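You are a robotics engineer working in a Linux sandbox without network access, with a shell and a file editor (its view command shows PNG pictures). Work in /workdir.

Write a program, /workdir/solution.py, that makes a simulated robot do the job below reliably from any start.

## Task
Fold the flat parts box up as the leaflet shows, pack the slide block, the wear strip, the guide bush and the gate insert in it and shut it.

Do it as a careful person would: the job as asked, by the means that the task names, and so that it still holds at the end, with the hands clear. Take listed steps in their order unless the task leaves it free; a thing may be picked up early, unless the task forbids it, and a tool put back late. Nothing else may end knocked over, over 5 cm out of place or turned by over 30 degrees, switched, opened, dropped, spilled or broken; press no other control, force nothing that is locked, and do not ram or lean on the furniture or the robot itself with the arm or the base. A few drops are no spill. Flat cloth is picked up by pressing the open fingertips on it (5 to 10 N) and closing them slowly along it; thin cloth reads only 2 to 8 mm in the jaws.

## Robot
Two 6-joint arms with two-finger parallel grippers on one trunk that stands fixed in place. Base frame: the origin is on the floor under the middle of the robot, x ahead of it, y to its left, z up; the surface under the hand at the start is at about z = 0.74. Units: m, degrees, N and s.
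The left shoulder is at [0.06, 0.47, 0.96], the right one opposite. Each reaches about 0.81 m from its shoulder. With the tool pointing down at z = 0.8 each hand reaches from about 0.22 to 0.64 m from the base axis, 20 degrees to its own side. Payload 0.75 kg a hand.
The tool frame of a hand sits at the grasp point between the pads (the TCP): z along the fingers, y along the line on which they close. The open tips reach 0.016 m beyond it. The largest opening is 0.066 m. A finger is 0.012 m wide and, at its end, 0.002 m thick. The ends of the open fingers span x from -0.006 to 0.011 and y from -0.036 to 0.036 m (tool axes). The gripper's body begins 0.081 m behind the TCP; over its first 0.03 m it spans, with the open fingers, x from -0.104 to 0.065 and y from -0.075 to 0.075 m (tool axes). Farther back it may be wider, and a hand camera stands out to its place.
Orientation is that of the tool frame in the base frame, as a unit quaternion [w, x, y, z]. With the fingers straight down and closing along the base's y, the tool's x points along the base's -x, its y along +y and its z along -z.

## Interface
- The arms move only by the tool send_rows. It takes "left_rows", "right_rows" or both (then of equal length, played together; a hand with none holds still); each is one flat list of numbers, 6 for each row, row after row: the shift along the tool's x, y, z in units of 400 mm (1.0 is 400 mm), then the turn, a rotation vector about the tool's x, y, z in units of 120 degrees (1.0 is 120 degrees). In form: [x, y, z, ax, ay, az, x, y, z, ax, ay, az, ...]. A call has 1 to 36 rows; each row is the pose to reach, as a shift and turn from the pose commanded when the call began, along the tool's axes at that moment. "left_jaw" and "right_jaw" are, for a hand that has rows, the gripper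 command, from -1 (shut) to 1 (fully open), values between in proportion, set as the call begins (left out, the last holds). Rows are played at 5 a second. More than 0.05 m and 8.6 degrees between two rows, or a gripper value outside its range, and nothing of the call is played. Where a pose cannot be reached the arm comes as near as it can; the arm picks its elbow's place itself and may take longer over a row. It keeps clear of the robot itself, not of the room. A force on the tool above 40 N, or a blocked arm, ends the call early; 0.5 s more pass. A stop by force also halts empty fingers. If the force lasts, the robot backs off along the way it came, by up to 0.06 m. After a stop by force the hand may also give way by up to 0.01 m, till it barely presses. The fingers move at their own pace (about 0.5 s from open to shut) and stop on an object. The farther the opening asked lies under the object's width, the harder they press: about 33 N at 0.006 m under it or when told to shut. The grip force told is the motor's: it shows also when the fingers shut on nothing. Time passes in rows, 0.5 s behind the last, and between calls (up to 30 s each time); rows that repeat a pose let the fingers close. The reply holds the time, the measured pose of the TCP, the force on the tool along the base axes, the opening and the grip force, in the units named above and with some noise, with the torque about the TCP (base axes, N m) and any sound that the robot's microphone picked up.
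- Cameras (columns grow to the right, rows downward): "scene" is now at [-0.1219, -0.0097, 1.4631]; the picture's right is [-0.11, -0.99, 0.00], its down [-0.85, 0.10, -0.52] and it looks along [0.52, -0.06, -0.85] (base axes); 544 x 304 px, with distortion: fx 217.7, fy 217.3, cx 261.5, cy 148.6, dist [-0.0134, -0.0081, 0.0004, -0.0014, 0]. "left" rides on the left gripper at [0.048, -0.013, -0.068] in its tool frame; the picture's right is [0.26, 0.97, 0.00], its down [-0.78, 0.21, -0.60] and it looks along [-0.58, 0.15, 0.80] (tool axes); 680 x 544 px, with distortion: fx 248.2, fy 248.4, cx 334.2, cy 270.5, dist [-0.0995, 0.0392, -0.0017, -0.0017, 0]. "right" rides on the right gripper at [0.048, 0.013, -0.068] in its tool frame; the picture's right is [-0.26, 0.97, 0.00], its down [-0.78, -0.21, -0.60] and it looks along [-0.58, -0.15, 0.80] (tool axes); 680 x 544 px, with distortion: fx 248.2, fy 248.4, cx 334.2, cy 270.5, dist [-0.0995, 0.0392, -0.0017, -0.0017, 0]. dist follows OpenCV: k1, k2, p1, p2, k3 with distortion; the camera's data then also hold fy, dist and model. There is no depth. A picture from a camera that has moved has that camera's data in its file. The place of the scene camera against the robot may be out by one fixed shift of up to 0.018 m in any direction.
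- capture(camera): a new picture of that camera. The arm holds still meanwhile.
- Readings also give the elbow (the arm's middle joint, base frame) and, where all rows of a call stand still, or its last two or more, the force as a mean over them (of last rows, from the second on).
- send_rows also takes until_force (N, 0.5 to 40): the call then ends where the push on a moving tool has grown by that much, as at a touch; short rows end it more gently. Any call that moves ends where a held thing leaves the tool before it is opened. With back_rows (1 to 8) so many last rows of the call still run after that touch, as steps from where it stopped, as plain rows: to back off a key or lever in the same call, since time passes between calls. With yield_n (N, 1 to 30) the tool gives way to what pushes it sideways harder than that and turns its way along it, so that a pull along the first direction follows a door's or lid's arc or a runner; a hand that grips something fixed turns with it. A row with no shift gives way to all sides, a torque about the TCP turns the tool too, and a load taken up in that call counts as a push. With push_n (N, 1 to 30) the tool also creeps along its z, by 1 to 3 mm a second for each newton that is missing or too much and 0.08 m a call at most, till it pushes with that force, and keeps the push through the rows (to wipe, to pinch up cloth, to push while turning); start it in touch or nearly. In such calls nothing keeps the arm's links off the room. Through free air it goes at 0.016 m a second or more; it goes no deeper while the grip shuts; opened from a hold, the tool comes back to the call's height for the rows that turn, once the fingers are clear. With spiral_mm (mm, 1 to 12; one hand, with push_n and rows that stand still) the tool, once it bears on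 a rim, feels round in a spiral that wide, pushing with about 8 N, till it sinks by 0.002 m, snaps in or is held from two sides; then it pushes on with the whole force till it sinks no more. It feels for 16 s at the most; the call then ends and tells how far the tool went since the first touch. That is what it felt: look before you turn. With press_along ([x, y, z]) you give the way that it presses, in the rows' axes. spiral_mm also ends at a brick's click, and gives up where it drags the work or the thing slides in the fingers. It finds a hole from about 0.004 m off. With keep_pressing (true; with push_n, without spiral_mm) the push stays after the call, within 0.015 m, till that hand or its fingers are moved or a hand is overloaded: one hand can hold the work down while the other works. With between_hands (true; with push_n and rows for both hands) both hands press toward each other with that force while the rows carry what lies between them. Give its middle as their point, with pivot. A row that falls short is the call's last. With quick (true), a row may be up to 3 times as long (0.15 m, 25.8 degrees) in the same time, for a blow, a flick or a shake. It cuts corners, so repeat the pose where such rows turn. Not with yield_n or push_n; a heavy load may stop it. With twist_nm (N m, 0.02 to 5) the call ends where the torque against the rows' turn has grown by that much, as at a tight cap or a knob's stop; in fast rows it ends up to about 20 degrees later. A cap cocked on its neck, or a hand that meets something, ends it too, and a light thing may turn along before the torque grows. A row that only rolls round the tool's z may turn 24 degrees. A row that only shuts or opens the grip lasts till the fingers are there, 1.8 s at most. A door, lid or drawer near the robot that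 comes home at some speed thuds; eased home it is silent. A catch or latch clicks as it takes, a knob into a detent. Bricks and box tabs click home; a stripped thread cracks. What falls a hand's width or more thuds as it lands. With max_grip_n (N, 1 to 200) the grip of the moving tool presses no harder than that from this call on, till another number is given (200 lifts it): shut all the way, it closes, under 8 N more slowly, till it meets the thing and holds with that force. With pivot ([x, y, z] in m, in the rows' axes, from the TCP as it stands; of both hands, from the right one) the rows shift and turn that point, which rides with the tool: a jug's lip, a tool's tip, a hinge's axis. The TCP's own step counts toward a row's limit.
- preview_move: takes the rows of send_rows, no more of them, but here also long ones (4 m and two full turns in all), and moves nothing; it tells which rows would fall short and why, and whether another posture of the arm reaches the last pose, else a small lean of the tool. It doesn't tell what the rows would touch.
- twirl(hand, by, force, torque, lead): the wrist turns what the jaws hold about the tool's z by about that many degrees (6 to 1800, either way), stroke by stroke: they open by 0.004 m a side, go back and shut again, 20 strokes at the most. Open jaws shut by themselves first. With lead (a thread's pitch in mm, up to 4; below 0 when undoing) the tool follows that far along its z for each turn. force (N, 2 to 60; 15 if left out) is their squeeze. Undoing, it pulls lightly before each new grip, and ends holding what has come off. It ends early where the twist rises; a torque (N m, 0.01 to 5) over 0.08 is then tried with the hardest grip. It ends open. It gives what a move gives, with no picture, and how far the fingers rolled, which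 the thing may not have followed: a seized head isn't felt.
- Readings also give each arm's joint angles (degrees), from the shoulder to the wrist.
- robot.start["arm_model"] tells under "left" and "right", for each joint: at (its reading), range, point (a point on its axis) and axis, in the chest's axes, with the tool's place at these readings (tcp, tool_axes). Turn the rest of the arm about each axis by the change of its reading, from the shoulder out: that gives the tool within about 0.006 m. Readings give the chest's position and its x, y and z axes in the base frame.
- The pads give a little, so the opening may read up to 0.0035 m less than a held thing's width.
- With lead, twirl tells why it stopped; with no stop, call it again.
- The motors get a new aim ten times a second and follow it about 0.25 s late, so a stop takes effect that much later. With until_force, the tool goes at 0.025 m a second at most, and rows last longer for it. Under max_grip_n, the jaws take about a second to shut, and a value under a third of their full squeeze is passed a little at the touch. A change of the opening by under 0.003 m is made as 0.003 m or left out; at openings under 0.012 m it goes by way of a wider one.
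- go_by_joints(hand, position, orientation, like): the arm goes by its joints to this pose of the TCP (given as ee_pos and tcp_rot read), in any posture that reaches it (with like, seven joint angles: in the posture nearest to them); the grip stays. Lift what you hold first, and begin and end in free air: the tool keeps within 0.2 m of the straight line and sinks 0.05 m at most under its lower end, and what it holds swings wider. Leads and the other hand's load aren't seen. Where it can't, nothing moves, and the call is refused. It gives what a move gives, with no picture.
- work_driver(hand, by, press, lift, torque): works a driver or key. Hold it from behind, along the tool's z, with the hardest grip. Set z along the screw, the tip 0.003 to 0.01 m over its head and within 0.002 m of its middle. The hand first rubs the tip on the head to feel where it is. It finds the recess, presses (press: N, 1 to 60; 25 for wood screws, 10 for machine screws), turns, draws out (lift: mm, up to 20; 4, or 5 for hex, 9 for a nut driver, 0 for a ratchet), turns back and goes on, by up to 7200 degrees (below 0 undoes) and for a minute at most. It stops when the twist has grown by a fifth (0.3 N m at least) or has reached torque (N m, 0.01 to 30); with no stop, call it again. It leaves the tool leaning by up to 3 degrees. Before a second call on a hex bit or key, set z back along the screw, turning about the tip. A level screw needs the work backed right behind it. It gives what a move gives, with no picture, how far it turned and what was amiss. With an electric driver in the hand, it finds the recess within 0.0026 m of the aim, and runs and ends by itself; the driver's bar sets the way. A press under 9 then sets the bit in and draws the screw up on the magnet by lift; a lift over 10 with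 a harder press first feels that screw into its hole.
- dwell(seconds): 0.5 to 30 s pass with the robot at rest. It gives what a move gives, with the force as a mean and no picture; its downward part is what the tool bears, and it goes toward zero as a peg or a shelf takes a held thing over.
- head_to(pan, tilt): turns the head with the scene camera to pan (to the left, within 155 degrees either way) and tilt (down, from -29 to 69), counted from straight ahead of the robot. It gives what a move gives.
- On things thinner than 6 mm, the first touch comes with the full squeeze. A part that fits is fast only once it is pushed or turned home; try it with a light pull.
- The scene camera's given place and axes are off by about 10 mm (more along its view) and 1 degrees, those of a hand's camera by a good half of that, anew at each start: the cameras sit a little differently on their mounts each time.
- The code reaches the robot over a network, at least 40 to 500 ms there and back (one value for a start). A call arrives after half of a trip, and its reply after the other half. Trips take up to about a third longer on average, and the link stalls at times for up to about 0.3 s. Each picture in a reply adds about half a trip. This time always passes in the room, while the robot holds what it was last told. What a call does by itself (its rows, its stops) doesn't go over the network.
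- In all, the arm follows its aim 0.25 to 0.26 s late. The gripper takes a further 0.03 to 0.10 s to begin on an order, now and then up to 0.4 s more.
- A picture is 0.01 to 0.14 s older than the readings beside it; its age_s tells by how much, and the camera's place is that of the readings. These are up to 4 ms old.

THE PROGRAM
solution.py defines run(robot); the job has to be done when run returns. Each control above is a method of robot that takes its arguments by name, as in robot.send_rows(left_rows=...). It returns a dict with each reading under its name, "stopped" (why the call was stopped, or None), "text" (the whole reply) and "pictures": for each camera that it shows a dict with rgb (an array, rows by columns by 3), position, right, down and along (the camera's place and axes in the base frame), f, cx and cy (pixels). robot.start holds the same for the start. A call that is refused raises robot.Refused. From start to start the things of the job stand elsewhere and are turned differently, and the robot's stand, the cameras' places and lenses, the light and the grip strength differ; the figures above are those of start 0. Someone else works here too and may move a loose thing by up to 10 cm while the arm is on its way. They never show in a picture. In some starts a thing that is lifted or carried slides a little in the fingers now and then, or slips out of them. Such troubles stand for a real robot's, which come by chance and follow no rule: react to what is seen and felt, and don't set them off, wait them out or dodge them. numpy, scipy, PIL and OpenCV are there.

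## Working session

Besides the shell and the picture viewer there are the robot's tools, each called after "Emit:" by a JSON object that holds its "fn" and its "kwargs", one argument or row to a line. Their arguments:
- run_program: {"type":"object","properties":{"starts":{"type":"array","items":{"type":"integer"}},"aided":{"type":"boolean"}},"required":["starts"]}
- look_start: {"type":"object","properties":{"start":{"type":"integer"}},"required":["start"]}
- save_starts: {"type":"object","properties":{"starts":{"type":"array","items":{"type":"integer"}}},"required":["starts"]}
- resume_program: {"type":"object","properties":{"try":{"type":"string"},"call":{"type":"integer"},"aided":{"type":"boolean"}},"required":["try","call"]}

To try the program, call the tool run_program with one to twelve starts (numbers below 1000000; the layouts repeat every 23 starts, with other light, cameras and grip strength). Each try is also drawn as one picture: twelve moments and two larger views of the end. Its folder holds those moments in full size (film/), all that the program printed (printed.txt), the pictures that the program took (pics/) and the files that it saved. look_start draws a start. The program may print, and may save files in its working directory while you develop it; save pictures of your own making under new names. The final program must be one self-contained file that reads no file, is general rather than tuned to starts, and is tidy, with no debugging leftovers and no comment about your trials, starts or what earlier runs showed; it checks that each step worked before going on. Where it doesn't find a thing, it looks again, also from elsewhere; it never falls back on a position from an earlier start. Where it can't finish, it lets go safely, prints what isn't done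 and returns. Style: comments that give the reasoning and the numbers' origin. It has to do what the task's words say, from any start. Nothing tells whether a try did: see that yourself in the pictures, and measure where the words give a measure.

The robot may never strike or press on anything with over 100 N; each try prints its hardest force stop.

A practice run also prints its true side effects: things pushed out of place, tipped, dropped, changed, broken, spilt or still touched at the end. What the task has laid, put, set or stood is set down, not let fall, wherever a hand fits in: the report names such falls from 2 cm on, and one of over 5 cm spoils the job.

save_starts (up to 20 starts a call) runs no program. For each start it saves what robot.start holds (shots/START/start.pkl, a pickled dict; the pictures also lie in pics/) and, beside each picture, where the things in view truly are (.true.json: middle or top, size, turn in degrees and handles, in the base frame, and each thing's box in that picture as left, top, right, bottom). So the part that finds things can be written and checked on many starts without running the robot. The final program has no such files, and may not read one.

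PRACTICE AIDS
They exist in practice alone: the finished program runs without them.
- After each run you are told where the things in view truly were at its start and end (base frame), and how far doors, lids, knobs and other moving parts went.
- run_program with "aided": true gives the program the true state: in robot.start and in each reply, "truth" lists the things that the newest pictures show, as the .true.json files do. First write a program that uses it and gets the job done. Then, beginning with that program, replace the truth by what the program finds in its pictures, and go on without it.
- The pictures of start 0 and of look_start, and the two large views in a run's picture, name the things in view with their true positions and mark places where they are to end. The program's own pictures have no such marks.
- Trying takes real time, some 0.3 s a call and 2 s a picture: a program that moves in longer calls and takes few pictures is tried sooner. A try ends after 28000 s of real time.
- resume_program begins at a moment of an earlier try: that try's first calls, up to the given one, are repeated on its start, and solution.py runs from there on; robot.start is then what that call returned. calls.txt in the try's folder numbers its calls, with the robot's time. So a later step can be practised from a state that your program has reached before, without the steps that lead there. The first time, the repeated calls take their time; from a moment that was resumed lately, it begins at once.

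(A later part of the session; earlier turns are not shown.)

```bash
cd /workdir; cat src/d_arm.py
```

```text
# ---------------------------------------------------------------- the arms
# Link sizes and joint ranges follow from robot.start["arm_model"].
UPPER_ARM, ELBOW_SET, FOREARM, HAND = 0.3059, 11.31 * DEG, 0.300, 0.1997
RANGES = np.radians([[-175, 175], [-104, 70], [2, 178], [-175, 175], [-105, 126], [-175, 175]])
# Friction leaves each joint this far short of its aim, and gravity pulls it this far beyond it
# for each metre that the hand stands out from it (aim against reading, over free moves).
DEAD_BAND = np.radians([0.1, 0.75, 0.35, 0.17, 0.25, 0.17])
SAG = np.radians([0, 2.5, 1.7, 1.0, 1.0, 0])
# The servos' stiffness (N m a radian), from the readings while pressing on the table.
STIFFNESS = np.array([43, 265, 227, 10.4, 37, 10.4])
OPEN = 66 * MM
LONGEST_ROW = (45 * MM, 8 * DEG)
# Middle of a fingertip's end in tool axes, the jaws shut; the end is 10 mm wide.
TIP = np.array([3.2, 0, 16]) * MM


def finger(side, opening=OPEN):
    """End of the inner face of the finger on the tool's +y (1) or -y (-1) side."""
    return TIP + Y * side * opening / 2


def placed(point, R, at=TIP):
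    """Tool pose with axes R that brings the tool point `at` to a point."""
    return pose(R, point - R @ at)


def hand_balls(T, opening):
    """The hand as spheres (centres, radii): slide rail, brackets, wrist and the tapering fingers."""
    balls = [(0, y, -100, 26) for y in (-50, -25, 0, 25, 50)] + [(-50, 0, -110, 30), (-78, 0, -110, 30), (45, 0, -88, 25)]
    balls += [(0, 0, z, 40) for z in (-140, -180, -220)]
    balls += [(x, s * (opening / MM / 2 + r), z, r) for s in (1, -1)
              for x, z, r in ((3, 10, 4), (2, -5, 8), (0, -25, 13), (0, -50, 18), (0, -70, 20))]
    balls = np.array(balls) * MM
    return carry(T, balls[:, :3]), balls[:, 3]


def clearance(T, opening, points):
    centres, radii = hand_balls(T, opening)
    return (np.linalg.norm(centres[:, None] - points, axis=2) - radii[:, None]).min()


class Push:
    """A tool pose in which the tool point `at` also presses with a force (N, base axes)."""

    def __init__(self, T, force=(0, 0, 0), at=TIP):
        self.T, self.force, self.at = T, np.asarray(force, float), at


def between(A, B, share):
    return pose(A[:3, :3] @ turn(share * rotvec_of(A[:3, :3].T @ B[:3, :3])), A[:3, 3] + share * (B[:3, 3] - A[:3, 3]))


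def apart(A, B):
    return np.linalg.norm(A[:3, 3] - B[:3, 3]), np.linalg.norm(rotvec_of(A[:3, :3].T @ B[:3, :3]))


def line(A, B, step=10 * MM):
    """Poses from just after A to B, a step (or 0.6 degrees for each of its mm) apart."""
    shift, angle = apart(A, B)
    n = int(max(shift / step, angle / min(7 * DEG, step * 10)) + 0.999) or 1
    return [between(A, B, k / n) for k in range(1, n + 1)]


class Arm:
    """One arm: its kinematics, what calibration found, and what it was last told."""

    def __init__(self, name):
        self.name = name
        self.side = 1 if name == "left" else -1
        self.shoulder = np.array([0.06, 0.47 * self.side, 0.96])
        g = self.side
        view = np.column_stack([[0.256 * g, 0.9667, 0], [-0.7757, 0.2055 * g, -0.5968], [-0.577, 0.1526 * g, 0.8024]])
        self.mount = pose(Rotation.from_matrix(view).as_matrix(), [0.0475, -0.0127 * g, -0.0673])
        self.zero_errors = np.zeros(6)   # true joint angles less their readings
        self.mount_error = np.zeros(6)
        self.lead = np.zeros(6)          # how far the aim is set ahead, against friction
        self.trim = np.zeros(6)
        self.told = self.goal = self.aim = self.aim_joints = self.joints = self.read_pose = self.force = self.width = None

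    def forward(self, q):
        g = -self.side
        R = turn(Z * g * q[0])
        elbow = self.shoulder + R @ turn(Y * (q[1] + ELBOW_SET)) @ Z * UPPER_ARM
        R = R @ turn(Y * (q[1] + q[2]))
        wrist = elbow + R[:, 2] * FOREARM
        R = R @ turn(Z * g * q[3]) @ turn(Y * q[4]) @ turn(Z * g * q[5])
        return pose(R, wrist + R[:, 2] * HAND)

    def jacobian(self, q, at):
        """Shift of a tool point (rows 0 to 2) and turn of the tool (3 to 5) for each joint."""
        T = self.forward(q)
        moved = [self.forward(q + 1e-4 * e) for e in np.eye(6)]
        return np.column_stack([np.r_[carry(M, at) - carry(T, at), rotvec_of(M[:3, :3] @ T[:3, :3].T)] for M in moved]) / 1e-4

    def give(self, push, direction):
        """How far (m) a newton along a direction moves the pressing point against the servos."""
        return np.sum((direction @ self.jacobian(self.solve(push.T), push.at)[:3]) ** 2 / STIFFNESS)

    def solve(self, T):
        """True joint angles for a tool pose, elbow up and wrist bent down; None if out of reach."""
        g = -self.side
        w = T[:3, 3] - T[:3, 2] * HAND - self.shoulder
        d = np.linalg.norm(w)
        if not 0.1 < d < UPPER_ARM + FOREARM - 0.2 * MM:
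            return None
        heading, pitch = np.arctan2(w[1], w[0]), np.arctan2(np.hypot(w[0], w[1]), w[2])
        q2 = pitch - np.arccos((UPPER_ARM ** 2 + d * d - FOREARM ** 2) / (2 * UPPER_ARM * d)) - ELBOW_SET
        q3 = pitch + np.arccos((FOREARM ** 2 + d * d - UPPER_ARM ** 2) / (2 * FOREARM * d)) - q2
        M = (turn(Z * heading) @ turn(Y * (q2 + q3))).T @ T[:3, :3]
        return np.array([g * heading, q2, q3, g * np.arctan2(M[1, 2], M[0, 2]), np.arccos(np.clip(M[2, 2], -1, 1)),
                         g * np.arctan2(M[2, 1], -M[2, 0])])

    def ease(self, T):
        """How far (radians) a pose keeps from the joints' stops and from the stretched elbow and wrist."""
        q = self.solve(T)
        if q is None:
            return -1.0
        q = q - self.zero_errors
        return min((q - RANGES[:, 0]).min(), (RANGES[:, 1] - q).min(), q[2] - 22 * DEG, q[4] - 8 * DEG)

    def read(self, reply):
        w, x, y, z = reply[self.name + "_tcp_rot"]
        self.read_pose = pose(Rotation.from_quat([x, y, z, w]).as_matrix(), reply[self.name + "_ee_pos"])
        self.joints = np.radians(np.delete(reply[self.name + "_joint angles"], 2))
        self.force = np.array(reply.get(self.name + "_mean force", reply[self.name + "_force"]))
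        self.width = reply[self.name + "_width"]

    def corrected(self, joints, read_pose, zero_errors):
        return self.forward(joints + zero_errors) @ inverse(self.forward(joints)) @ read_pose

    @property
    def tool(self):
        """Where the tool truly is."""
        return self.corrected(self.joints, self.read_pose, self.zero_errors)

    @property
    def camera(self):
        return self.tool @ self.mount @ nudge(self.mount_error)

    def order_for(self, goal):
        """The pose to ask for so that the tool, coming from its last aim, truly gets to a pose or Push."""
        self.goal = goal if isinstance(goal, Push) else Push(goal)
        T = self.goal.T
        q = self.solve(T)
        if q is None:
            raise GiveUp(f"the {self.name} hand cannot reach {np.round(T[:3, 3], 3)}")
        if self.aim_joints is not None:
            self.lead = np.clip(self.lead + 4 * (q - self.aim_joints), -DEAD_BAND, DEAD_BAND)
        self.aim, self.aim_joints = T, q
        levers = -self.jacobian(q, -0.09 * Z)[2]
        strain = self.goal.force @ self.jacobian(q, self.goal.at)[:3] / STIFFNESS
        # Pressing down takes the arm's weight off its joints, and with it part of their friction.
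        lead = self.lead * np.clip(1 + self.goal.force[2] / 40, 0.5, 1)
        return self.forward(q - self.zero_errors - SAG * levers + strain + lead + self.trim)

    def correct(self, at):
        """Shift the joints' aims by what the readings still lack; a degree counts as a millimetre."""
        tool = self.tool
        weights = np.r_[[1 / MM] * 3, [1 / DEG] * 3]
        J = self.jacobian(self.aim_joints, at) * weights[:, None]
        miss = np.r_[carry(self.aim, at) - carry(tool, at), rotvec_of(self.aim[:3, :3] @ tool[:3, :3].T)] * weights
        lack = np.linalg.solve(J.T @ J + np.eye(6) / DEG ** 2, J.T @ miss)
        off = np.abs(lack) * np.linalg.norm(J, axis=0) > 0.4
        pulling = self.lead * np.sign(lack) > 0.5 * DEAD_BAND
        self.trim = np.clip(self.trim + lack * (off & pulling), -1.5 * DEG, 1.5 * DEG)
        self.lead = np.where(off & ~pulling, DEAD_BAND * np.sign(lack), self.lead)


class Hands:
    """Sends the moves of both arms and keeps their readings."""

    def __init__(self, robot):
        self.robot = robot
        self.left, self.right = self.arms = Arm("left"), Arm("right")
        self.take(robot.start)
        for arm in self.arms:
            self.restart(arm)

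    def take(self, reply):
        self.reply = reply
        for arm in self.arms:
            arm.read(reply)

    def restart(self, arm):
        """After a stop the robot counts rows from where the hand stands."""
        arm.told, arm.aim, arm.aim_joints = arm.read_pose, arm.tool, arm.joints + arm.zero_errors
        arm.goal, arm.lead, arm.trim = Push(arm.aim), np.zeros(6), np.zeros(6)

    def go(self, arm, T):
        """Travel through free air, by the joints."""
        arm.trim = np.zeros(6)
        order = arm.order_for(T)
        x, y, z, w = Rotation.from_matrix(order[:3, :3]).as_quat()
        self.take(self.robot.go_by_joints(hand=arm.name, position=order[:3, 3].tolist(), orientation=[w, x, y, z],
                                          like=np.insert(np.degrees(arm.aim_joints), 2, 0).tolist()))
        arm.told = order
        if self.reply["stopped"]:
            self.restart(arm)
            raise GiveUp(f"the {arm.name} arm was stopped on its way: {self.reply['stopped']}")

    def play(self, paths, jaws=None, **options):
        """Play tool poses (one list for each arm that moves) at five a second; False if stopped."""
        orders = [{arm: arm.told for arm in paths}]
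        for k in range(max(len(path) for path in paths.values())):
            last, new = orders[-1], {arm: arm.order_for(path[min(k, len(path) - 1)]) for arm, path in paths.items()}
            n = 1 + int(max(max(np.divide(apart(last[arm], new[arm]), LONGEST_ROW)) for arm in paths))
            orders += [{arm: between(last[arm], new[arm], (i + 1) / n) for arm in paths} for i in range(n)]
        for first in range(1, len(orders), 36):
            call, part = dict(options), orders[first:first + 36]
            for arm in paths:
                steps = [inverse(arm.told) @ order[arm] for order in part]
                arm.told = part[-1][arm]
                call[arm.name + "_rows"] = [float(r) for T in steps for r in (*T[:3, 3] / 0.4, *rotvec_of(T[:3, :3]) / (120 * DEG))]
                if jaws and arm in jaws and first == 1:
                    call[arm.name + "_jaw"] = float(np.clip(2 * jaws[arm] / OPEN - 1, -1, 1))
            self.take(self.robot.send_rows(**call))
            if self.reply["stopped"] or "out of reach" in self.reply["text"]:
                log('   STOP', news(self.reply))  #DBG
                for arm in paths:
                    self.restart(arm)
                return False
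        return True

    def move(self, arm, *poses, step=10 * MM, jaw=None, **options):
        """Straight lines through the poses."""
        path = [arm.aim]
        for T in poses:
            path += line(path[-1], T, step)
        return self.play({arm: path[1:]}, None if jaw is None else {arm: jaw}, **options)

    def set_jaws(self, arm, opening, **options):
        self.play({arm: [arm.goal]}, {arm: opening}, **options)

    def lag(self, arm, at=TIP):
        """From where a tool point is to where it was sent."""
        return carry(arm.aim, at) - carry(arm.tool, at)

    def settle(self, arm, at=TIP, within=1.2 * MM):
        """In free air: work off what friction has left of the last move."""
        for _ in range(4):
            if np.linalg.norm(self.lag(arm, at)) < within:
                break
            arm.correct(at)
            self.play({arm: [arm.aim]})

    def look(self, arm):
        view = View(self.robot.capture(camera=arm.name)["pictures"][arm.name])
        view.camera = arm.camera
        return view
```

```bash
cd /workdir; cat src/e_see.py src/f_survey.py src/g_follow.py
```

```text
# ---------------------------------------------------------------- finding and following the box
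GRID = 4 * MM
MAP_X, MAP_Y = np.arange(0.0, 0.95, GRID), np.arange(-0.8, 0.5, GRID)


def top_view(view, image, height=TABLE):
    """An image of a view laid onto a level plane (rows along x, columns along y), and where it is valid."""
    gx, gy = np.meshgrid(MAP_X, MAP_Y, indexing="ij")
    pixels = view.project(np.stack([gx, gy, 0 * gx + height], -1))
    u = pixels.astype(np.float32)
    return cv2.remap(image, u[..., 0], u[..., 1], cv2.INTER_LINEAR), view.shows(pixels)


def paleness(view):
    """Top view of how much less yellow than the table's wood each place is: 0 wood, 1 card."""
    rgb, valid = top_view(view, view.rgb.astype(np.float32))
    tint = np.log((rgb[..., 2] + 5) / (rgb[..., 0] + 5))
    middle = valid & (np.abs(MAP_X - 0.48) < 0.2)[:, None] & (np.abs(MAP_Y + 0.2) < 0.35)
    wood, card = np.percentile(tint[middle], [20, 85])
    return (tint - wood) / (card - wood), rgb, valid


def stamp(outlines, yaw, size):
    """Outlines (mm) turned by yaw, filled on a square of map cells with the origin in its middle."""
    image = np.zeros((size, size), np.uint8)
    for outline in outlines:
        cells = np.array(outline) * MM @ turn(Z * yaw)[:2, :2].T / GRID + size // 2
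        cv2.fillPoly(image, [np.round(cells[:, ::-1] * 16).astype(np.int32)], 1, shift=4)
    return image


def best_stamp(evidence, outlines, yaws, size):
    """Place (x, y, yaw) where outlines hold most positive evidence and a 20 mm band round them least."""
    best = (-np.inf,)
    for yaw in yaws:
        inside = stamp(outlines, yaw, size)
        template = 2.0 * inside - cv2.dilate(inside, np.ones((11, 11), np.uint8))
        template[cv2.erode(inside, np.ones((11, 11), np.uint8)) > 0] = 0.3
        fit = cv2.filter2D(evidence.astype(np.float32), -1, template.astype(np.float32), borderType=cv2.BORDER_CONSTANT)
        i, j = np.unravel_index(fit.argmax(), fit.shape)
        best = max(best, (fit[i, j] / np.abs(template).sum(), MAP_X[i], MAP_Y[j], yaw))
    return best


def find_blank(view):
    """The flat blank in a scene picture, or None."""
    pale, rgb, valid = paleness(view)
    bright = rgb[..., 2] > 0.62 * np.percentile(rgb[..., 2][valid], 97)
    evidence = np.where(bright, np.clip(4 * (pale - 0.5), -1, 1), -1) * valid
    outlines = [piece for name in PANELS for piece in PANELS[name][3]]
    match, x, y, yaw = best_stamp(evidence, outlines, np.radians(np.arange(-180, 180, 3)), 171)
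    return Box(x, y, yaw) if match > 0.4 else None


def align_camera(view, box, slack):
    """Correct a view's camera so that the box's borders fit; returns how many do, and the covariance.

    A coarse search over shifts of up to `slack` on the table comes first, as the blank has many
    parallel edges that a local fit could confuse."""
    outline = Outline(view, box)
    if len(outline.local) < 40:
        return 0, None

    def contrast(shift):
        return border_score(view, outline, view.project(carry(box.changed(shift=shift).frame, outline.local)), 4)

    shifts = np.arange(-slack, slack + MM, 5 * MM)
    turns = np.arange(-slack, slack + MM, 15 * MM) * 3.5
    shift = max(((dx, dy, da) for dx in shifts for dy in shifts for da in turns), key=contrast)
    view.camera = box.frame @ inverse(box.changed(shift=shift).frame) @ view.camera
    poses = box.panel_poses()
    for reach in (16, 10, 6, 4, 3, 2):
        outline = Outline(view, box)
        outline.snap(reach)
        x = np.zeros(6)
        for _ in range(3):
            weights = 1 / np.hypot(1, outline.misfit(poses, view.camera @ nudge(x)) * 3 / reach)
            x, covariance = least_squares(
                lambda x: np.r_[outline.misfit(poses, view.camera @ nudge(x)) * weights, x[:3] / 0.01, x[3:] / 0.05], x, 1)
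        view.camera = view.camera @ nudge(x)
    return np.mean(outline.found & (np.abs(outline.offset) < 1)), covariance


def finger_edges():
    """Points on the three straight borders that each open fingertip shows its hand's camera."""
    edges = []
    for s in (1, -1):
        near, far = finger(s) + 4.9 * MM * X, finger(s) - 5 * MM * X
        inner, outer = np.array([-0.34, 0.09 * s, -1]) * MM, np.array([0.23, 0.37 * s, -1]) * MM
        back = near + 1.6 * MM * s * Y
        edges += [(near - 2 * MM * X, far + 2 * MM * X), (far + 3 * inner, far + 38 * inner), (back + 2 * outer, back + 20 * outer)]
    return np.array([np.linspace(a, b, 12) for a, b in edges]) + 0.3 * MM * Z


class FingerPicture:
    """The black fingers against the brightest background that any of a hand's pictures had."""

    def __init__(self, arm, views):
        self.arm, self.view, self.points = arm, views[0], finger_edges()
        self.image = cv2.GaussianBlur(np.max([v.rgb.mean(2) for v in views], 0), (0, 0), 0.7)
        shifts = np.stack(np.meshgrid(*[np.arange(-n, n + 1, 2) * MM for n in (12, 12, 30)]), -1).reshape(-1, 3)
        self.mount_error = np.r_[max(shifts, key=self.contrast), 0, 0, 0]
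        for reach in (6, 3):
            pixels, self.normals = self.borders(self.mount_error)
            steps = np.arange(-reach, reach + 0.1, 0.25)
            level = self.view.sample(self.image, pixels[:, :, None] + steps[:, None] * self.normals[:, :, None])
            self.targets = pixels + steps[2:-2][np.abs(level[..., 4:] - level[..., :-4]).argmax(-1)][..., None] * self.normals
            self.trust = 1
            for _ in range(2):
                self.mount_error, _ = least_squares(lambda x: np.r_[self.misfit(x), x / MOUNT_SPREAD], self.mount_error, 2)
                self.trust = 1 / np.hypot(1, self.misfit(self.mount_error) / self.trust)

    def borders(self, mount_error):
        pixels = self.view.project(self.points, self.arm.mount @ nudge(mount_error))
        along = pixels[:, -1:] - pixels[:, :1]
        return pixels, along[..., ::-1] * [1, -1] / np.linalg.norm(along, axis=-1, keepdims=True)

    def contrast(self, shift):
        pixels, normals = self.borders(np.r_[shift, 0, 0, 0])
        return np.abs(self.view.sample(self.image, pixels + 4 * normals) - self.view.sample(self.image, pixels - 4 * normals)).sum()

    def misfit(self, mount_error):
        return np.sum((self.borders(mount_error)[0] - self.targets) * self.normals, -1).ravel() * self.trust


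# How far the joints' zeros and a camera's seat may be out: the robot's description gives 2 to 6
# degrees at the hand, and about 6 mm (more along the view) and 0.6 degrees at the mount.
ZERO_SPREAD = np.radians([1.2, 1.2, 1.2, 3, 3, 3])
MOUNT_SPREAD = np.r_[4 * MM, 4 * MM, 10 * MM, [0.7 * DEG] * 3]


class Sighting:
    """A hand camera's pose as the flat blank showed it, beside the readings of that moment."""

    def __init__(self, arm, view, box, covariance):
        self.arm, self.joints, self.read_pose = arm, arm.joints, arm.read_pose
        self.camera_in_box = inverse(box.frame) @ view.camera
        spread = 4 * covariance + np.diag([0.4 * MM] * 3 + [0.12 * DEG] * 3) ** 2
        self.weights = np.linalg.inv(np.linalg.cholesky(spread))

    def misfit(self, box, errors):
        tool = self.arm.corrected(self.joints, self.read_pose, errors[:6])
        miss = inverse(box.frame @ self.camera_in_box) @ tool @ self.arm.mount @ nudge(errors[6:])
        return self.weights @ np.r_[miss[:3, 3], rotvec_of(miss[:3, :3])]


def adjust(arms, box, sightings, fingers):
    """Fit the joints' zeros, the cameras' seats and the blank's place to all sightings at once."""
    spread = np.r_[0.05, 0.05, 0.2, np.tile(np.r_[ZERO_SPREAD, MOUNT_SPREAD], len(arms))]

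    def misfits(x):
        errors, moved = dict(zip(arms, x[3:].reshape(-1, 12))), box.changed(shift=x[:3])
        return [s.misfit(moved, errors[s.arm]) for s in sightings] + [f.misfit(errors[f.arm][6:]) for f in fingers]

    x = np.concatenate([np.zeros(3)] + [np.r_[arm.zero_errors, arm.mount_error] for arm in arms])
    trust = np.ones(len(sightings) + len(fingers))
    for _ in range(3):
        x, _ = least_squares(lambda x: np.concatenate([x / spread] + [m * w for m, w in zip(misfits(x), trust)]), x, 1)
        trust = [1 / np.hypot(1, np.sqrt(np.mean(m ** 2)) / 2) for m in misfits(x)]
    for arm, errors in zip(arms, x[3:].reshape(-1, 12)):
        arm.zero_errors, arm.mount_error = errors[:6], errors[6:]
    return box.changed(shift=x[:3])
# ---------------------------------------------------------------- looking round and calibrating
DOWN = axes(-Z, Y)
PARK = {"left": placed([0.30, 0.33, 1.03], DOWN), "right": placed([0.31, -0.42, 1.03], DOWN)}
# The robot's own deck overhangs the table out to x = 0.16; the leaflet stands from x = 0.64 on.
DECK_EDGE, LEAFLET = 0.16, 0.64


def leaning(tilt, toward, y):
    """Tool axes with the hand leaning from upright toward a level direction."""
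    return axes(-Z * np.cos(tilt) - unit(toward) * np.sin(tilt), y)


def heading(angle):
    return np.array([np.cos(angle), np.sin(angle), 0])


def body_corners(T):
    """Corners of the gripper's body and of the wrist behind it (from the robot's description)."""
    return carry(T, [(x, y, z) for x in (-0.104, 0.065) for y in (-0.075, 0.075) for z in (-0.081, -0.111)]
                 + [(x, y, -HAND) for x in (-0.04, 0.04) for y in (-0.04, 0.04)])


def viewpoints(arm, target, count):
    """Tool poses whose camera sees the target, chosen to differ as much as they can in every joint."""
    choice = []
    for tilt, distance in ((0, 0.3), (25, 0.24), (45, 0.24), (55, 0.3)):
        for azimuth in np.radians(np.arange(0, 360, 30 if tilt else 360)):
            for roll in np.radians(np.arange(0, 360, 30)):
                R = leaning(tilt * DEG, heading(azimuth), heading(roll))
                # The fingers hide the lower half of the picture; the upper half's middle lies 20 degrees off the tool's z.
                T = placed(target - R @ turn(-Y * 20 * DEG) @ Z * distance, R, arm.mount[:3, 3])
                corners = np.vstack([body_corners(T), carry(T, TIP)])
                if (arm.ease(T) > 10 * DEG and corners[:, 2].min() > TABLE + 0.085
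                        and DECK_EDGE + 0.03 < corners[:, 0].min() and corners[:, 0].max() < LEAFLET):
                    q = arm.solve(T)
                    if abs(q[3]) < 65 * DEG and abs(q[5]) < 140 * DEG:
                        choice.append((q * [3, 3, 2, 1, 1.5, 0.5], T))
    if len(choice) < count:
        raise GiveUp(f"the {arm.name} hand finds no place to look at the box from")
    chosen = [max(choice, key=lambda c: c[1][2, 3] - c[1][2, 2])]
    while len(chosen) < count:
        chosen.append(max(choice, key=lambda c: min(np.linalg.norm(c[0] - d[0]) for d in chosen)))
    route = [chosen.pop(0)]
    while chosen:
        route.append(chosen.pop(int(np.argmin([np.abs(c[0] - route[-1][0]).max() for c in chosen]))))
    return [T for _, T in route]


def calibrate(hands, box):
    """Use the flat blank as a target to find where hands and cameras truly are; returns the blank's place."""
    sightings, fingers = [], []
    for arm in (hands.right, hands.left):
        target = carry(box.frame, [0, 0.02, 0])
        home = (arm.shoulder - target) * [1, 1, 0]
        target += unit(home) * max(np.linalg.norm(home) - 0.64, 0)
        views, used = [], 0
        for T in viewpoints(arm, target, 9):
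            hands.go(arm, T)
            hands.set_jaws(arm, OPEN)
            views.append(hands.look(arm))
            fit, covariance = align_camera(views[-1], box, (75, 45, 30, 15)[min(used, 3)] * MM)
            log(arm.name, 'fit %.2f' % fit, (views[-1].camera[:3, 3] - arm.camera[:3, 3]) / MM, arm.joints / DEG)  #DBG
            if fit > 0.75:
                used += 1
                sightings.append(Sighting(arm, views[-1], box, covariance))
                box = adjust(hands.arms, box, sightings, fingers)
        if used < 5:
            raise GiveUp(f"the {arm.name} hand's camera does not make out the flat box")
        fingers.append(FingerPicture(arm, views))
        box = adjust(hands.arms, box, sightings, fingers)
        log(arm.name, 'zero', arm.zero_errors / DEG, 'mount', arm.mount_error[:3] / MM, arm.mount_error[3:] / DEG, 'finger px %.2f' % np.abs(fingers[-1].misfit(arm.mount_error)).mean(), 'box %.1f %.1f %.2f' % (box.x / MM, box.y / MM, box.yaw / DEG))  #DBG
        hands.go(arm, PARK[arm.name])
    return box
def refine(views, box, free, reaches=(8, 5, 3, 2), panels=PANELS, unsure=()):
    """Fit the box's place and the named creases to the white borders in the views."""
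    spread = np.r_[10 * MM, 10 * MM, 4 * DEG, [(8 if n in unsure else 2) * DEG for n in free],
                   np.tile([0.7 * MM] * 3 + [0.25 * DEG] * 3, len(views))]
    x = np.zeros(len(spread))

    def unpack(x):
        folds = {name: box.folds[name] + change for name, change in zip(free, x[3:])}
        return box.changed(folds, x[:3]), [c @ nudge(n) for c, n in zip(cameras, x[3 + len(free):].reshape(-1, 6))]

    def misfits(x):
        moved, nudged = unpack(x)
        poses = moved.panel_poses()
        return np.concatenate([o.misfit(poses, c) for o, c in zip(outlines, nudged)])

    cameras = [view.camera for view in views]
    for reach in reaches:
        moved, nudged = unpack(x)
        outlines = [Outline(view, moved, camera, panels) for view, camera in zip(views, nudged)]
        for outline in outlines:
            outline.snap(reach)
        for _ in range(2):
            # Neighbouring border points share their errors, so each counts as a 2 px measurement.
            weights = 0.5 / np.hypot(1, misfits(x) * 3 / reach)
            x, covariance = least_squares(lambda x: np.r_[misfits(x) * weights, x / spread], x, 1)
    moved, _ = unpack(x)
    good = np.concatenate([o.found for o in outlines]) & (np.abs(misfits(x)) < 1.2)
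    moved.fit = good.mean() if len(good) > 30 else 0.0
    moved.doubt = dict(zip(free, np.sqrt(np.diag(covariance))[3:]))
    moved.outlines = outlines  #DBG
    return moved


def family(name):
    """A panel and all that hangs on it."""
    return [name] + [n for child in CREASES if PANELS[child][0] == name for n in family(child)]


def border_score(view, outline, pixels, width):
    """Sum of the steps in brightness across supposed borders."""
    level = view.log_blue[width]
    step = view.sample(level, pixels - width * outline.normals) - view.sample(level, pixels + width * outline.normals)
    return np.sum(np.clip(step, -0.4, 0.4) * view.shows(pixels))


def follow(views, box, unsure=None, slack=20 * MM):
    """Find the box again near where it was; `unsure` gives ranges for creases that may have changed much.

    The wall top is too narrow to be searched for alone; it is taken to fold as far as the inner wall."""
    unsure = unsure or {}
    known = [n for n in PANELS if not any(n in family(name) for name in unsure)]
    outlines = [Outline(view, box, panels=known) for view in views]

    def place_score(shift):
        move = box.changed(shift=shift).frame @ inverse(box.frame)
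        return sum(border_score(v, o, v.project(carry(move, o.points)), 4) for v, o in zip(views, outlines))

    shifts = np.arange(-slack, slack + MM, 4 * MM)
    turns = np.arange(-slack, slack + MM, 5 * MM) * 6
    box = box.changed(shift=max(((dx, dy, da) for dx in shifts for dy in shifts for da in turns), key=place_score))
    box = refine(views, box, [], (8, 5, 3), panels=known)
    loose = []
    for name, (least, most) in unsure.items():
        names = ("top", "inner") if name == "top" else (name,)
        loose += names

        def fold_score(trial):
            outlines = [Outline(view, trial, panels=family(name)) for view in views]
            return sum(border_score(v, o, o.pixels, 2) for v, o in zip(views, outlines))

        box = max((box.changed(dict.fromkeys(names, angle)) for angle in np.arange(least, most + DEG, 2 * DEG / len(names))),
                  key=fold_score)
    return refine(views, box, [n for n in CREASES if n in loose or abs(box.folds[n]) > 3 * DEG], (4, 3, 2), unsure=loose)
```

```bash
cd /workdir; cat src/h_fold.py src/k_pack.py
```

```text
# ---------------------------------------------------------------- folding with one hand
HOVER = 0.11


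def raised(T, height):
    return pose(None, Z * height) @ T


def backed(T, distance):
    return T @ pose(None, -Z * distance)


def panel_length(name):
    _, out, distance, pieces = PANELS[name]
    return (max(np.dot(corner, out[:2]) for corner in pieces[0]) - distance) * MM


class Fork:
    """One finger pins the card beside a crease while the other works on the panel beyond it.

    The blank weighs too little to stay put against a crease, so something must hold it down."""

    def __init__(self, hands, arm, box, name, along, inset):
        self.hands, self.arm, self.inset = hands, arm, inset
        parent = box.panel_poses()[PANELS[name][0]]
        point, axis = crease_line(name)
        self.out = parent[:3, :3] @ PANELS[name][1]
        self.pin = carry(parent, point + np.abs(axis) * along + Z * CARD / 2) - self.out * inset
        self.flat = -CARD / OPEN   # the tilt with one finger on the card and one on the table
        self.ease, self.side = max((min(arm.ease(self.goal(tilt, OPEN, side=side).T) for tilt in np.radians([0, 20, 44])), side)
                                   for side in (1, -1))

    def goal(self, tilt, opening, press=0, other=0, side=None):
        """The line of the jaws rises by tilt; the pinning finger presses with `press`, the other with `other`."""
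        side = side or self.side
        R = axes(self.out * np.sin(tilt) - Z * np.cos(tilt), side * (self.out * np.cos(tilt) + Z * np.sin(tilt)))
        heel = 2 * MM * (tilt > 0)   # a tilted fingertip stands on the outer edge of its 2 mm end
        at = finger(-side, opening + 2 * heel)
        centre = at + (finger(side, opening) - at) * other / max(press + other, 1)
        return Push(placed(self.pin - self.out * heel, R, at), -Z * (press + other), centre)

    def play(self, goals, opening=None, **options):
        return self.hands.play({self.arm: goals}, None if opening is None else {self.arm: opening}, **options)

    def land(self, press, opening=OPEN):
        T = self.goal(self.flat, opening).T
        self.hands.move(self.arm, raised(T, 50 * MM), step=25 * MM, jaw=opening)
        self.hands.move(self.arm, raised(T, 6 * MM), step=15 * MM)
        self.hands.settle(self.arm)
        return self.play([T, self.goal(self.flat, opening, press / 2, 2), self.goal(self.flat, opening, press, 3)])

    def prise(self, span, squeeze, press, tilts, shove):
        """Squeeze the panel's edge toward the pin and tilt the hand: friction takes the edge along.

        The hand also shoves inward. Dragged the other way, the blank would load only the pin."""
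        def goal(tilt, other=0):
            push = self.goal(tilt, span, press * (1 - 0.3 * tilt), other)
            push.force -= self.out * min(shove / self.arm.give(push, self.out), 6)
            return push

        if not self.play([goal(self.flat, 3)] * 3, span - 18 * MM, max_grip_n=squeeze):
            return False
        tips(self, 'squeezed (span %.1f)' % (span / MM))  #DBG
        for part in tilts:
            span = self.arm.width
            done = self.play([goal(tilt) for tilt in np.radians(part)])
            tips(self, 'tilted')  #DBG
            if not done:
                return False
        return True

    def lower(self, tilt, press):
        """Let the panel go and put the free finger back on the table; the blank stays where it has slid to."""
        self.pin = self.pin - self.hands.lag(self.arm, finger(-self.side, self.arm.width)) * [1, 1, 0]
        # Opening the jaws of a steeply tilted hand would drive the pinning finger into the table.
        return (self.play([self.goal(t, self.arm.width, press) for t in np.linspace(tilt, 16 * DEG, 4)])
                and self.play([self.goal(t, OPEN, press) for t in np.linspace(14 * DEG, self.flat, 4)], OPEN))

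    def leave(self):
        """Open the jaws with the pinning finger kept in place, so that the panel springs back unhindered."""
        arm = self.arm
        now = carry(arm.aim, finger(-self.side, arm.width))
        T = placed(now + Z * 2 * MM, arm.aim[:3, :3], finger(-self.side))
        self.hands.move(arm, T, step=12 * MM, jaw=OPEN, max_grip_n=200)
        self.hands.move(arm, raised(backed(T, 25 * MM), 25 * MM), raised(self.goal(0, OPEN).T, HOVER), step=20 * MM)


def pump(hands, arm, box, name, along):
    angle = box.folds[name]
    reach = panel_length(name) * np.cos(angle) + CARD / 2 * np.sin(angle)
    fork = Fork(hands, arm, box, name, along, min(OPEN - 3.5 * MM - reach, 20 * MM))
    span = fork.inset + reach
    start = fork.pin
    log('   give', arm.give(fork.goal(0, span), fork.out) / MM)  #DBG
    (fork.land(18) and fork.prise(span, 10, 19, [(-1, 1, 3, 5, 7.5, 10), range(13, 38, 3)], 38 * MM) and fork.lower(37 * DEG, 10)
     and fork.prise(span - 2 * MM, 7, 15, [range(2, 43, 4)], 19 * MM))
    log('   pump stop', hands.reply['stopped'], arm.force)  #DBG
    drift = carry(arm.tool, finger(-fork.side, arm.width)) - start
    fork.leave()
    return box.changed(shift=drift * [1, 1, 0])


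def blend(a, b, share):
    """A box part of the way from one state to another."""
    return a.changed({n: a.folds[n] + share * (b.folds[n] - a.folds[n]) for n in CREASES},
                     share * np.array([b.x - a.x, b.y - a.y, wrap(b.yaw - a.yaw)]))


def springs_back_to(deepest):
    return 0.6 * max(deepest - 15 * DEG, 0)


class Grip:
    """A panel held by its faces. Turning it presses its parent onto the table, which gives the counter-force."""

    def __init__(self, hands, arm, name, tips, inward, states, sides=(1, -1)):
        """The fingers point along `inward` and end at `tips`, both given in the flat blank."""
        self.hands, self.arm, self.name = hands, arm, name
        self.ease = -np.inf
        for side in sides:
            seat = placed(tips, axes(inward, side * Z))
            ease = min(arm.ease(box.panel_poses()[name] @ seat) for box in states)
            if ease > self.ease:
                self.ease, self.seat = ease, seat

    def tool(self, box):
        return box.panel_poses()[self.name] @ self.seat

    def take(self, box, opening, T=None):
        self.box, T = box, self.tool(box) if T is None else T
        self.hands.move(self.arm, raised(backed(T, 35 * MM), 20 * MM), step=25 * MM, jaw=opening, max_grip_n=200)
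        self.hands.move(self.arm, backed(T, 30 * MM))
        self.hands.settle(self.arm)
        self.hands.move(self.arm, T)
        self.hands.set_jaws(self.arm, 0)
        log('   grip width %.1f' % (self.arm.width / MM), self.arm.force, self.hands.lag(self.arm) / MM)  #DBG

    def scoop(self, box, held):
        """Take a panel that stands flatter than the hand can lean: the squeeze brings it up to the state `held`."""
        angle = np.arcsin(-self.tool(held)[2, 2])
        length = panel_length(self.name)
        point, out = crease_line(self.name)[0], PANELS[self.name][1]
        along = self.seat[:3, 3] + self.seat[:3, :3] @ TIP - point
        along -= out * np.dot(along, out)
        crossing = carry(box.panel_poses()[self.name], point + along + out * (length - 11 * MM))
        T = placed(crossing, self.tool(held)[:3, :3], TIP - Z * 10 * MM)
        T = backed(T, max(TABLE + 3 * MM + 15 * MM * np.cos(angle) - carry(T, TIP)[2], 0) / np.sin(angle))
        self.take(held, 30 * MM, T)
        # The squeeze can bring the panel upright only as the hand rises.
        self.box = self.box.changed(shift=(carry(T, TIP) - carry(self.tool(self.box), TIP)) * [1, 1, 0])
        self.hands.move(self.arm, self.tool(self.box), step=4 * MM)
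        log('   risen width %.1f' % (self.arm.width / MM), self.arm.force, self.hands.lag(self.arm) / MM, bstr(self.box))  #DBG

    def bring(self, box, press=0, step=10 * MM):
        n = max(len(line(self.tool(self.box), self.tool(box), step)), int(abs(box.folds[self.name] - self.box.folds[self.name]) / (6 * DEG)))
        path = [Push(self.tool(blend(self.box, box, k / n)), -Z * press) for k in range(n + 1)]
        self.box = box
        return self.hands.play({self.arm: path})

    def bend(self, angle, press=3):
        return self.bring(self.box.changed({self.name: angle}), press)

    def take_higher(self, by):
        """Grip again nearer the edge. The panel must stand at rest, or it would lift the box with the finger."""
        self.hands.play({self.arm: [self.tool(self.box)] * 2}, {self.arm: 26 * MM})
        self.seat = backed(self.seat, by)
        self.hands.move(self.arm, self.tool(self.box))
        self.hands.set_jaws(self.arm, 0)

    def flatten(self, stages):
        """Beyond 136 degrees the hand cannot lean with the panel; the upper finger presses it on alone.

        A stage is the jaws' opening (mm) and rows of the panel's angle, the hand's lean and the force."""
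        upper = -1 if self.seat[2, 1] > 0 else 1
        spot = carry(self.seat, TIP) - Z * CARD / 2

        def goal(opening, angle, lean, force):
            R = self.tool(self.box.changed({self.name: (90 + lean) * DEG}))[:3, :3]
            at = finger(upper, max(opening * MM, CARD))
            point = carry(self.box.changed({self.name: angle * DEG}).panel_poses()[self.name], spot)
            return Push(placed(point, R, at), -Z * force, at)

        for opening, rows in stages:
            done = self.hands.play({self.arm: [goal(opening, *row) for row in rows]}, {self.arm: opening * MM})
            log('   flatten', opening, rows[-1], snap(self.hands, self.arm.name) if PICS[0] else '', self.arm.force, self.hands.lag(self.arm, self.arm.goal.at) / MM)  #DBG
            if not done:
                break
        angle, lean, force = rows[-1]
        self.hands.play({self.arm: [goal(opening, a, min(lean, a - 90), force * max(a - 140, 0) / (angle - 140) / 2)
                                    for a in np.arange(angle, 90, -8)]})
        self.hands.move(self.arm, raised(self.arm.aim, 70 * MM), step=20 * MM)

    def release(self, opening=OPEN):
        T = self.tool(self.box)
        self.hands.play({self.arm: [T] * 2}, {self.arm: opening})
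        self.hands.move(self.arm, backed(T, 40 * MM), raised(backed(T, 40 * MM), 35 * MM), step=20 * MM)


PRESS_DOWN = [(0, [(140, 46, 6), (144, 46, 10), (146, 46, 12)]), (13, [(148, 46, 12), (148, 46, 12), (150, 40, 14), (151, 40, 16)])]
PRESS_FLAT = [PRESS_DOWN[0], (13, [(149, 46, 12), (152, 40, 12)]), (20, [(156, 32, 13), (162, 24, 13)]),
              (26, [(167, 15, 13), (172, 8, 14), (176, 5, 15), (176, 5, 15)])]


def edge_grip(hands, arm, name, along, states, sides=(1, -1)):
    point, axis = crease_line(name)
    out = PANELS[name][1]
    return Grip(hands, arm, name, point + np.abs(axis) * along + out * (panel_length(name) - 22 * MM), -out, states, sides)


def ear_grip(hands, arm, name, states):
    up = PANELS[PANELS[name][0]][1]
    return Grip(hands, arm, name, crease_line(name)[0] + PANELS[name][1] * 34 * MM + up * 126 * MM, -up, states)
# ---------------------------------------------------------------- packing
# name: size (mm), its place in the box (mm). The long parts go in the back row, as the hand leans
# in over the front wall; all stay 15 mm clear of where wings and flap come down.
PARTS = {
    "slide block": ((50, 32, 18), (-35, 23)),
    "wear strip": ((54, 28, 16), (35, 23)),
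    "guide bush": ((36, 36, 18), (-35, -25)),
    "gate insert": ((34, 34, 17), (35, -25)),
}
CARRY_HEIGHT = 64 * MM   # the walls are 52 mm high


class Transfer:
    """One way to take a part and set it in the box; the hand leans, as the box is at the end of its reach."""

    def __init__(self, arm, name, part, box, toward, side, lean, way):
        size, place = PARTS[name]
        self.width = np.abs(np.cross(toward, Z)) @ size * MM if name != "guide bush" else size[0] * MM
        R = leaning(lean, toward, side * np.cross(toward, Z))
        seat = placed(R @ Z * (size[2] * MM / 2 - 4.5 * MM) / np.cos(lean), R)
        target = box.frame @ pose(turn(Z * (-np.pi / 2 - np.arctan2(toward[1], toward[0]))), np.r_[place, size[2] / 2] * MM + Z * CARD)
        self.pick, self.place = part @ seat, target @ seat
        swing = rotvec_of(target[:3, :3] @ part[:3, :3].T)[2]
        swing -= 2 * np.pi * np.sign(swing) * way
        height = TABLE + CARRY_HEIGHT + size[2] * MM / 2
        n = int(max(np.linalg.norm(target[:2, 3] - part[:2, 3]) / (20 * MM), abs(swing) / (7 * DEG))) + 1
        self.path = [pose(turn(Z * swing * k / n) @ part[:3, :3], np.r_[part[:2, 3] + (target[:2, 3] - part[:2, 3]) * k / n, height]) @ seat
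                     for k in range(n + 1)]
        self.ease = path_ease(arm, [self.pick] + self.path + [self.place])
        self.room = clearance(self.place, self.width + 8 * MM, box.rims(["top", "left side", "right side"]))


def path_ease(arm, path):
    """The least ease along a path; none if a joint would have to flip on the way."""
    ease = min(arm.ease(T) for T in path)
    if ease > 0 and np.abs(np.diff([arm.solve(T) for T in path], axis=0)).max() > 40 * DEG:
        return -1.0
    return ease


def best_transfer(arm, name, part, box):
    directions = np.radians(np.arange(0, 360, 30 if name == "guide bush" else 90))
    leans = np.radians((6, 12, 18, 24) if PARTS[name][1][1] < 0 else (16, 22, 28, 34))
    choice = [Transfer(arm, name, part, box, heading(d), side, lean, way) for d in directions for side in (1, -1) for lean in leans for way in (0, 1)]
    # A grip across the length leaves only 6 mm beside each finger, so it is second choice.
    return max(choice, key=lambda t: min(t.ease, 10 * DEG, t.room / MM * DEG) - 7 * DEG * (t.width > 40 * MM) - 0.1 * DEG * len(t.path))
```

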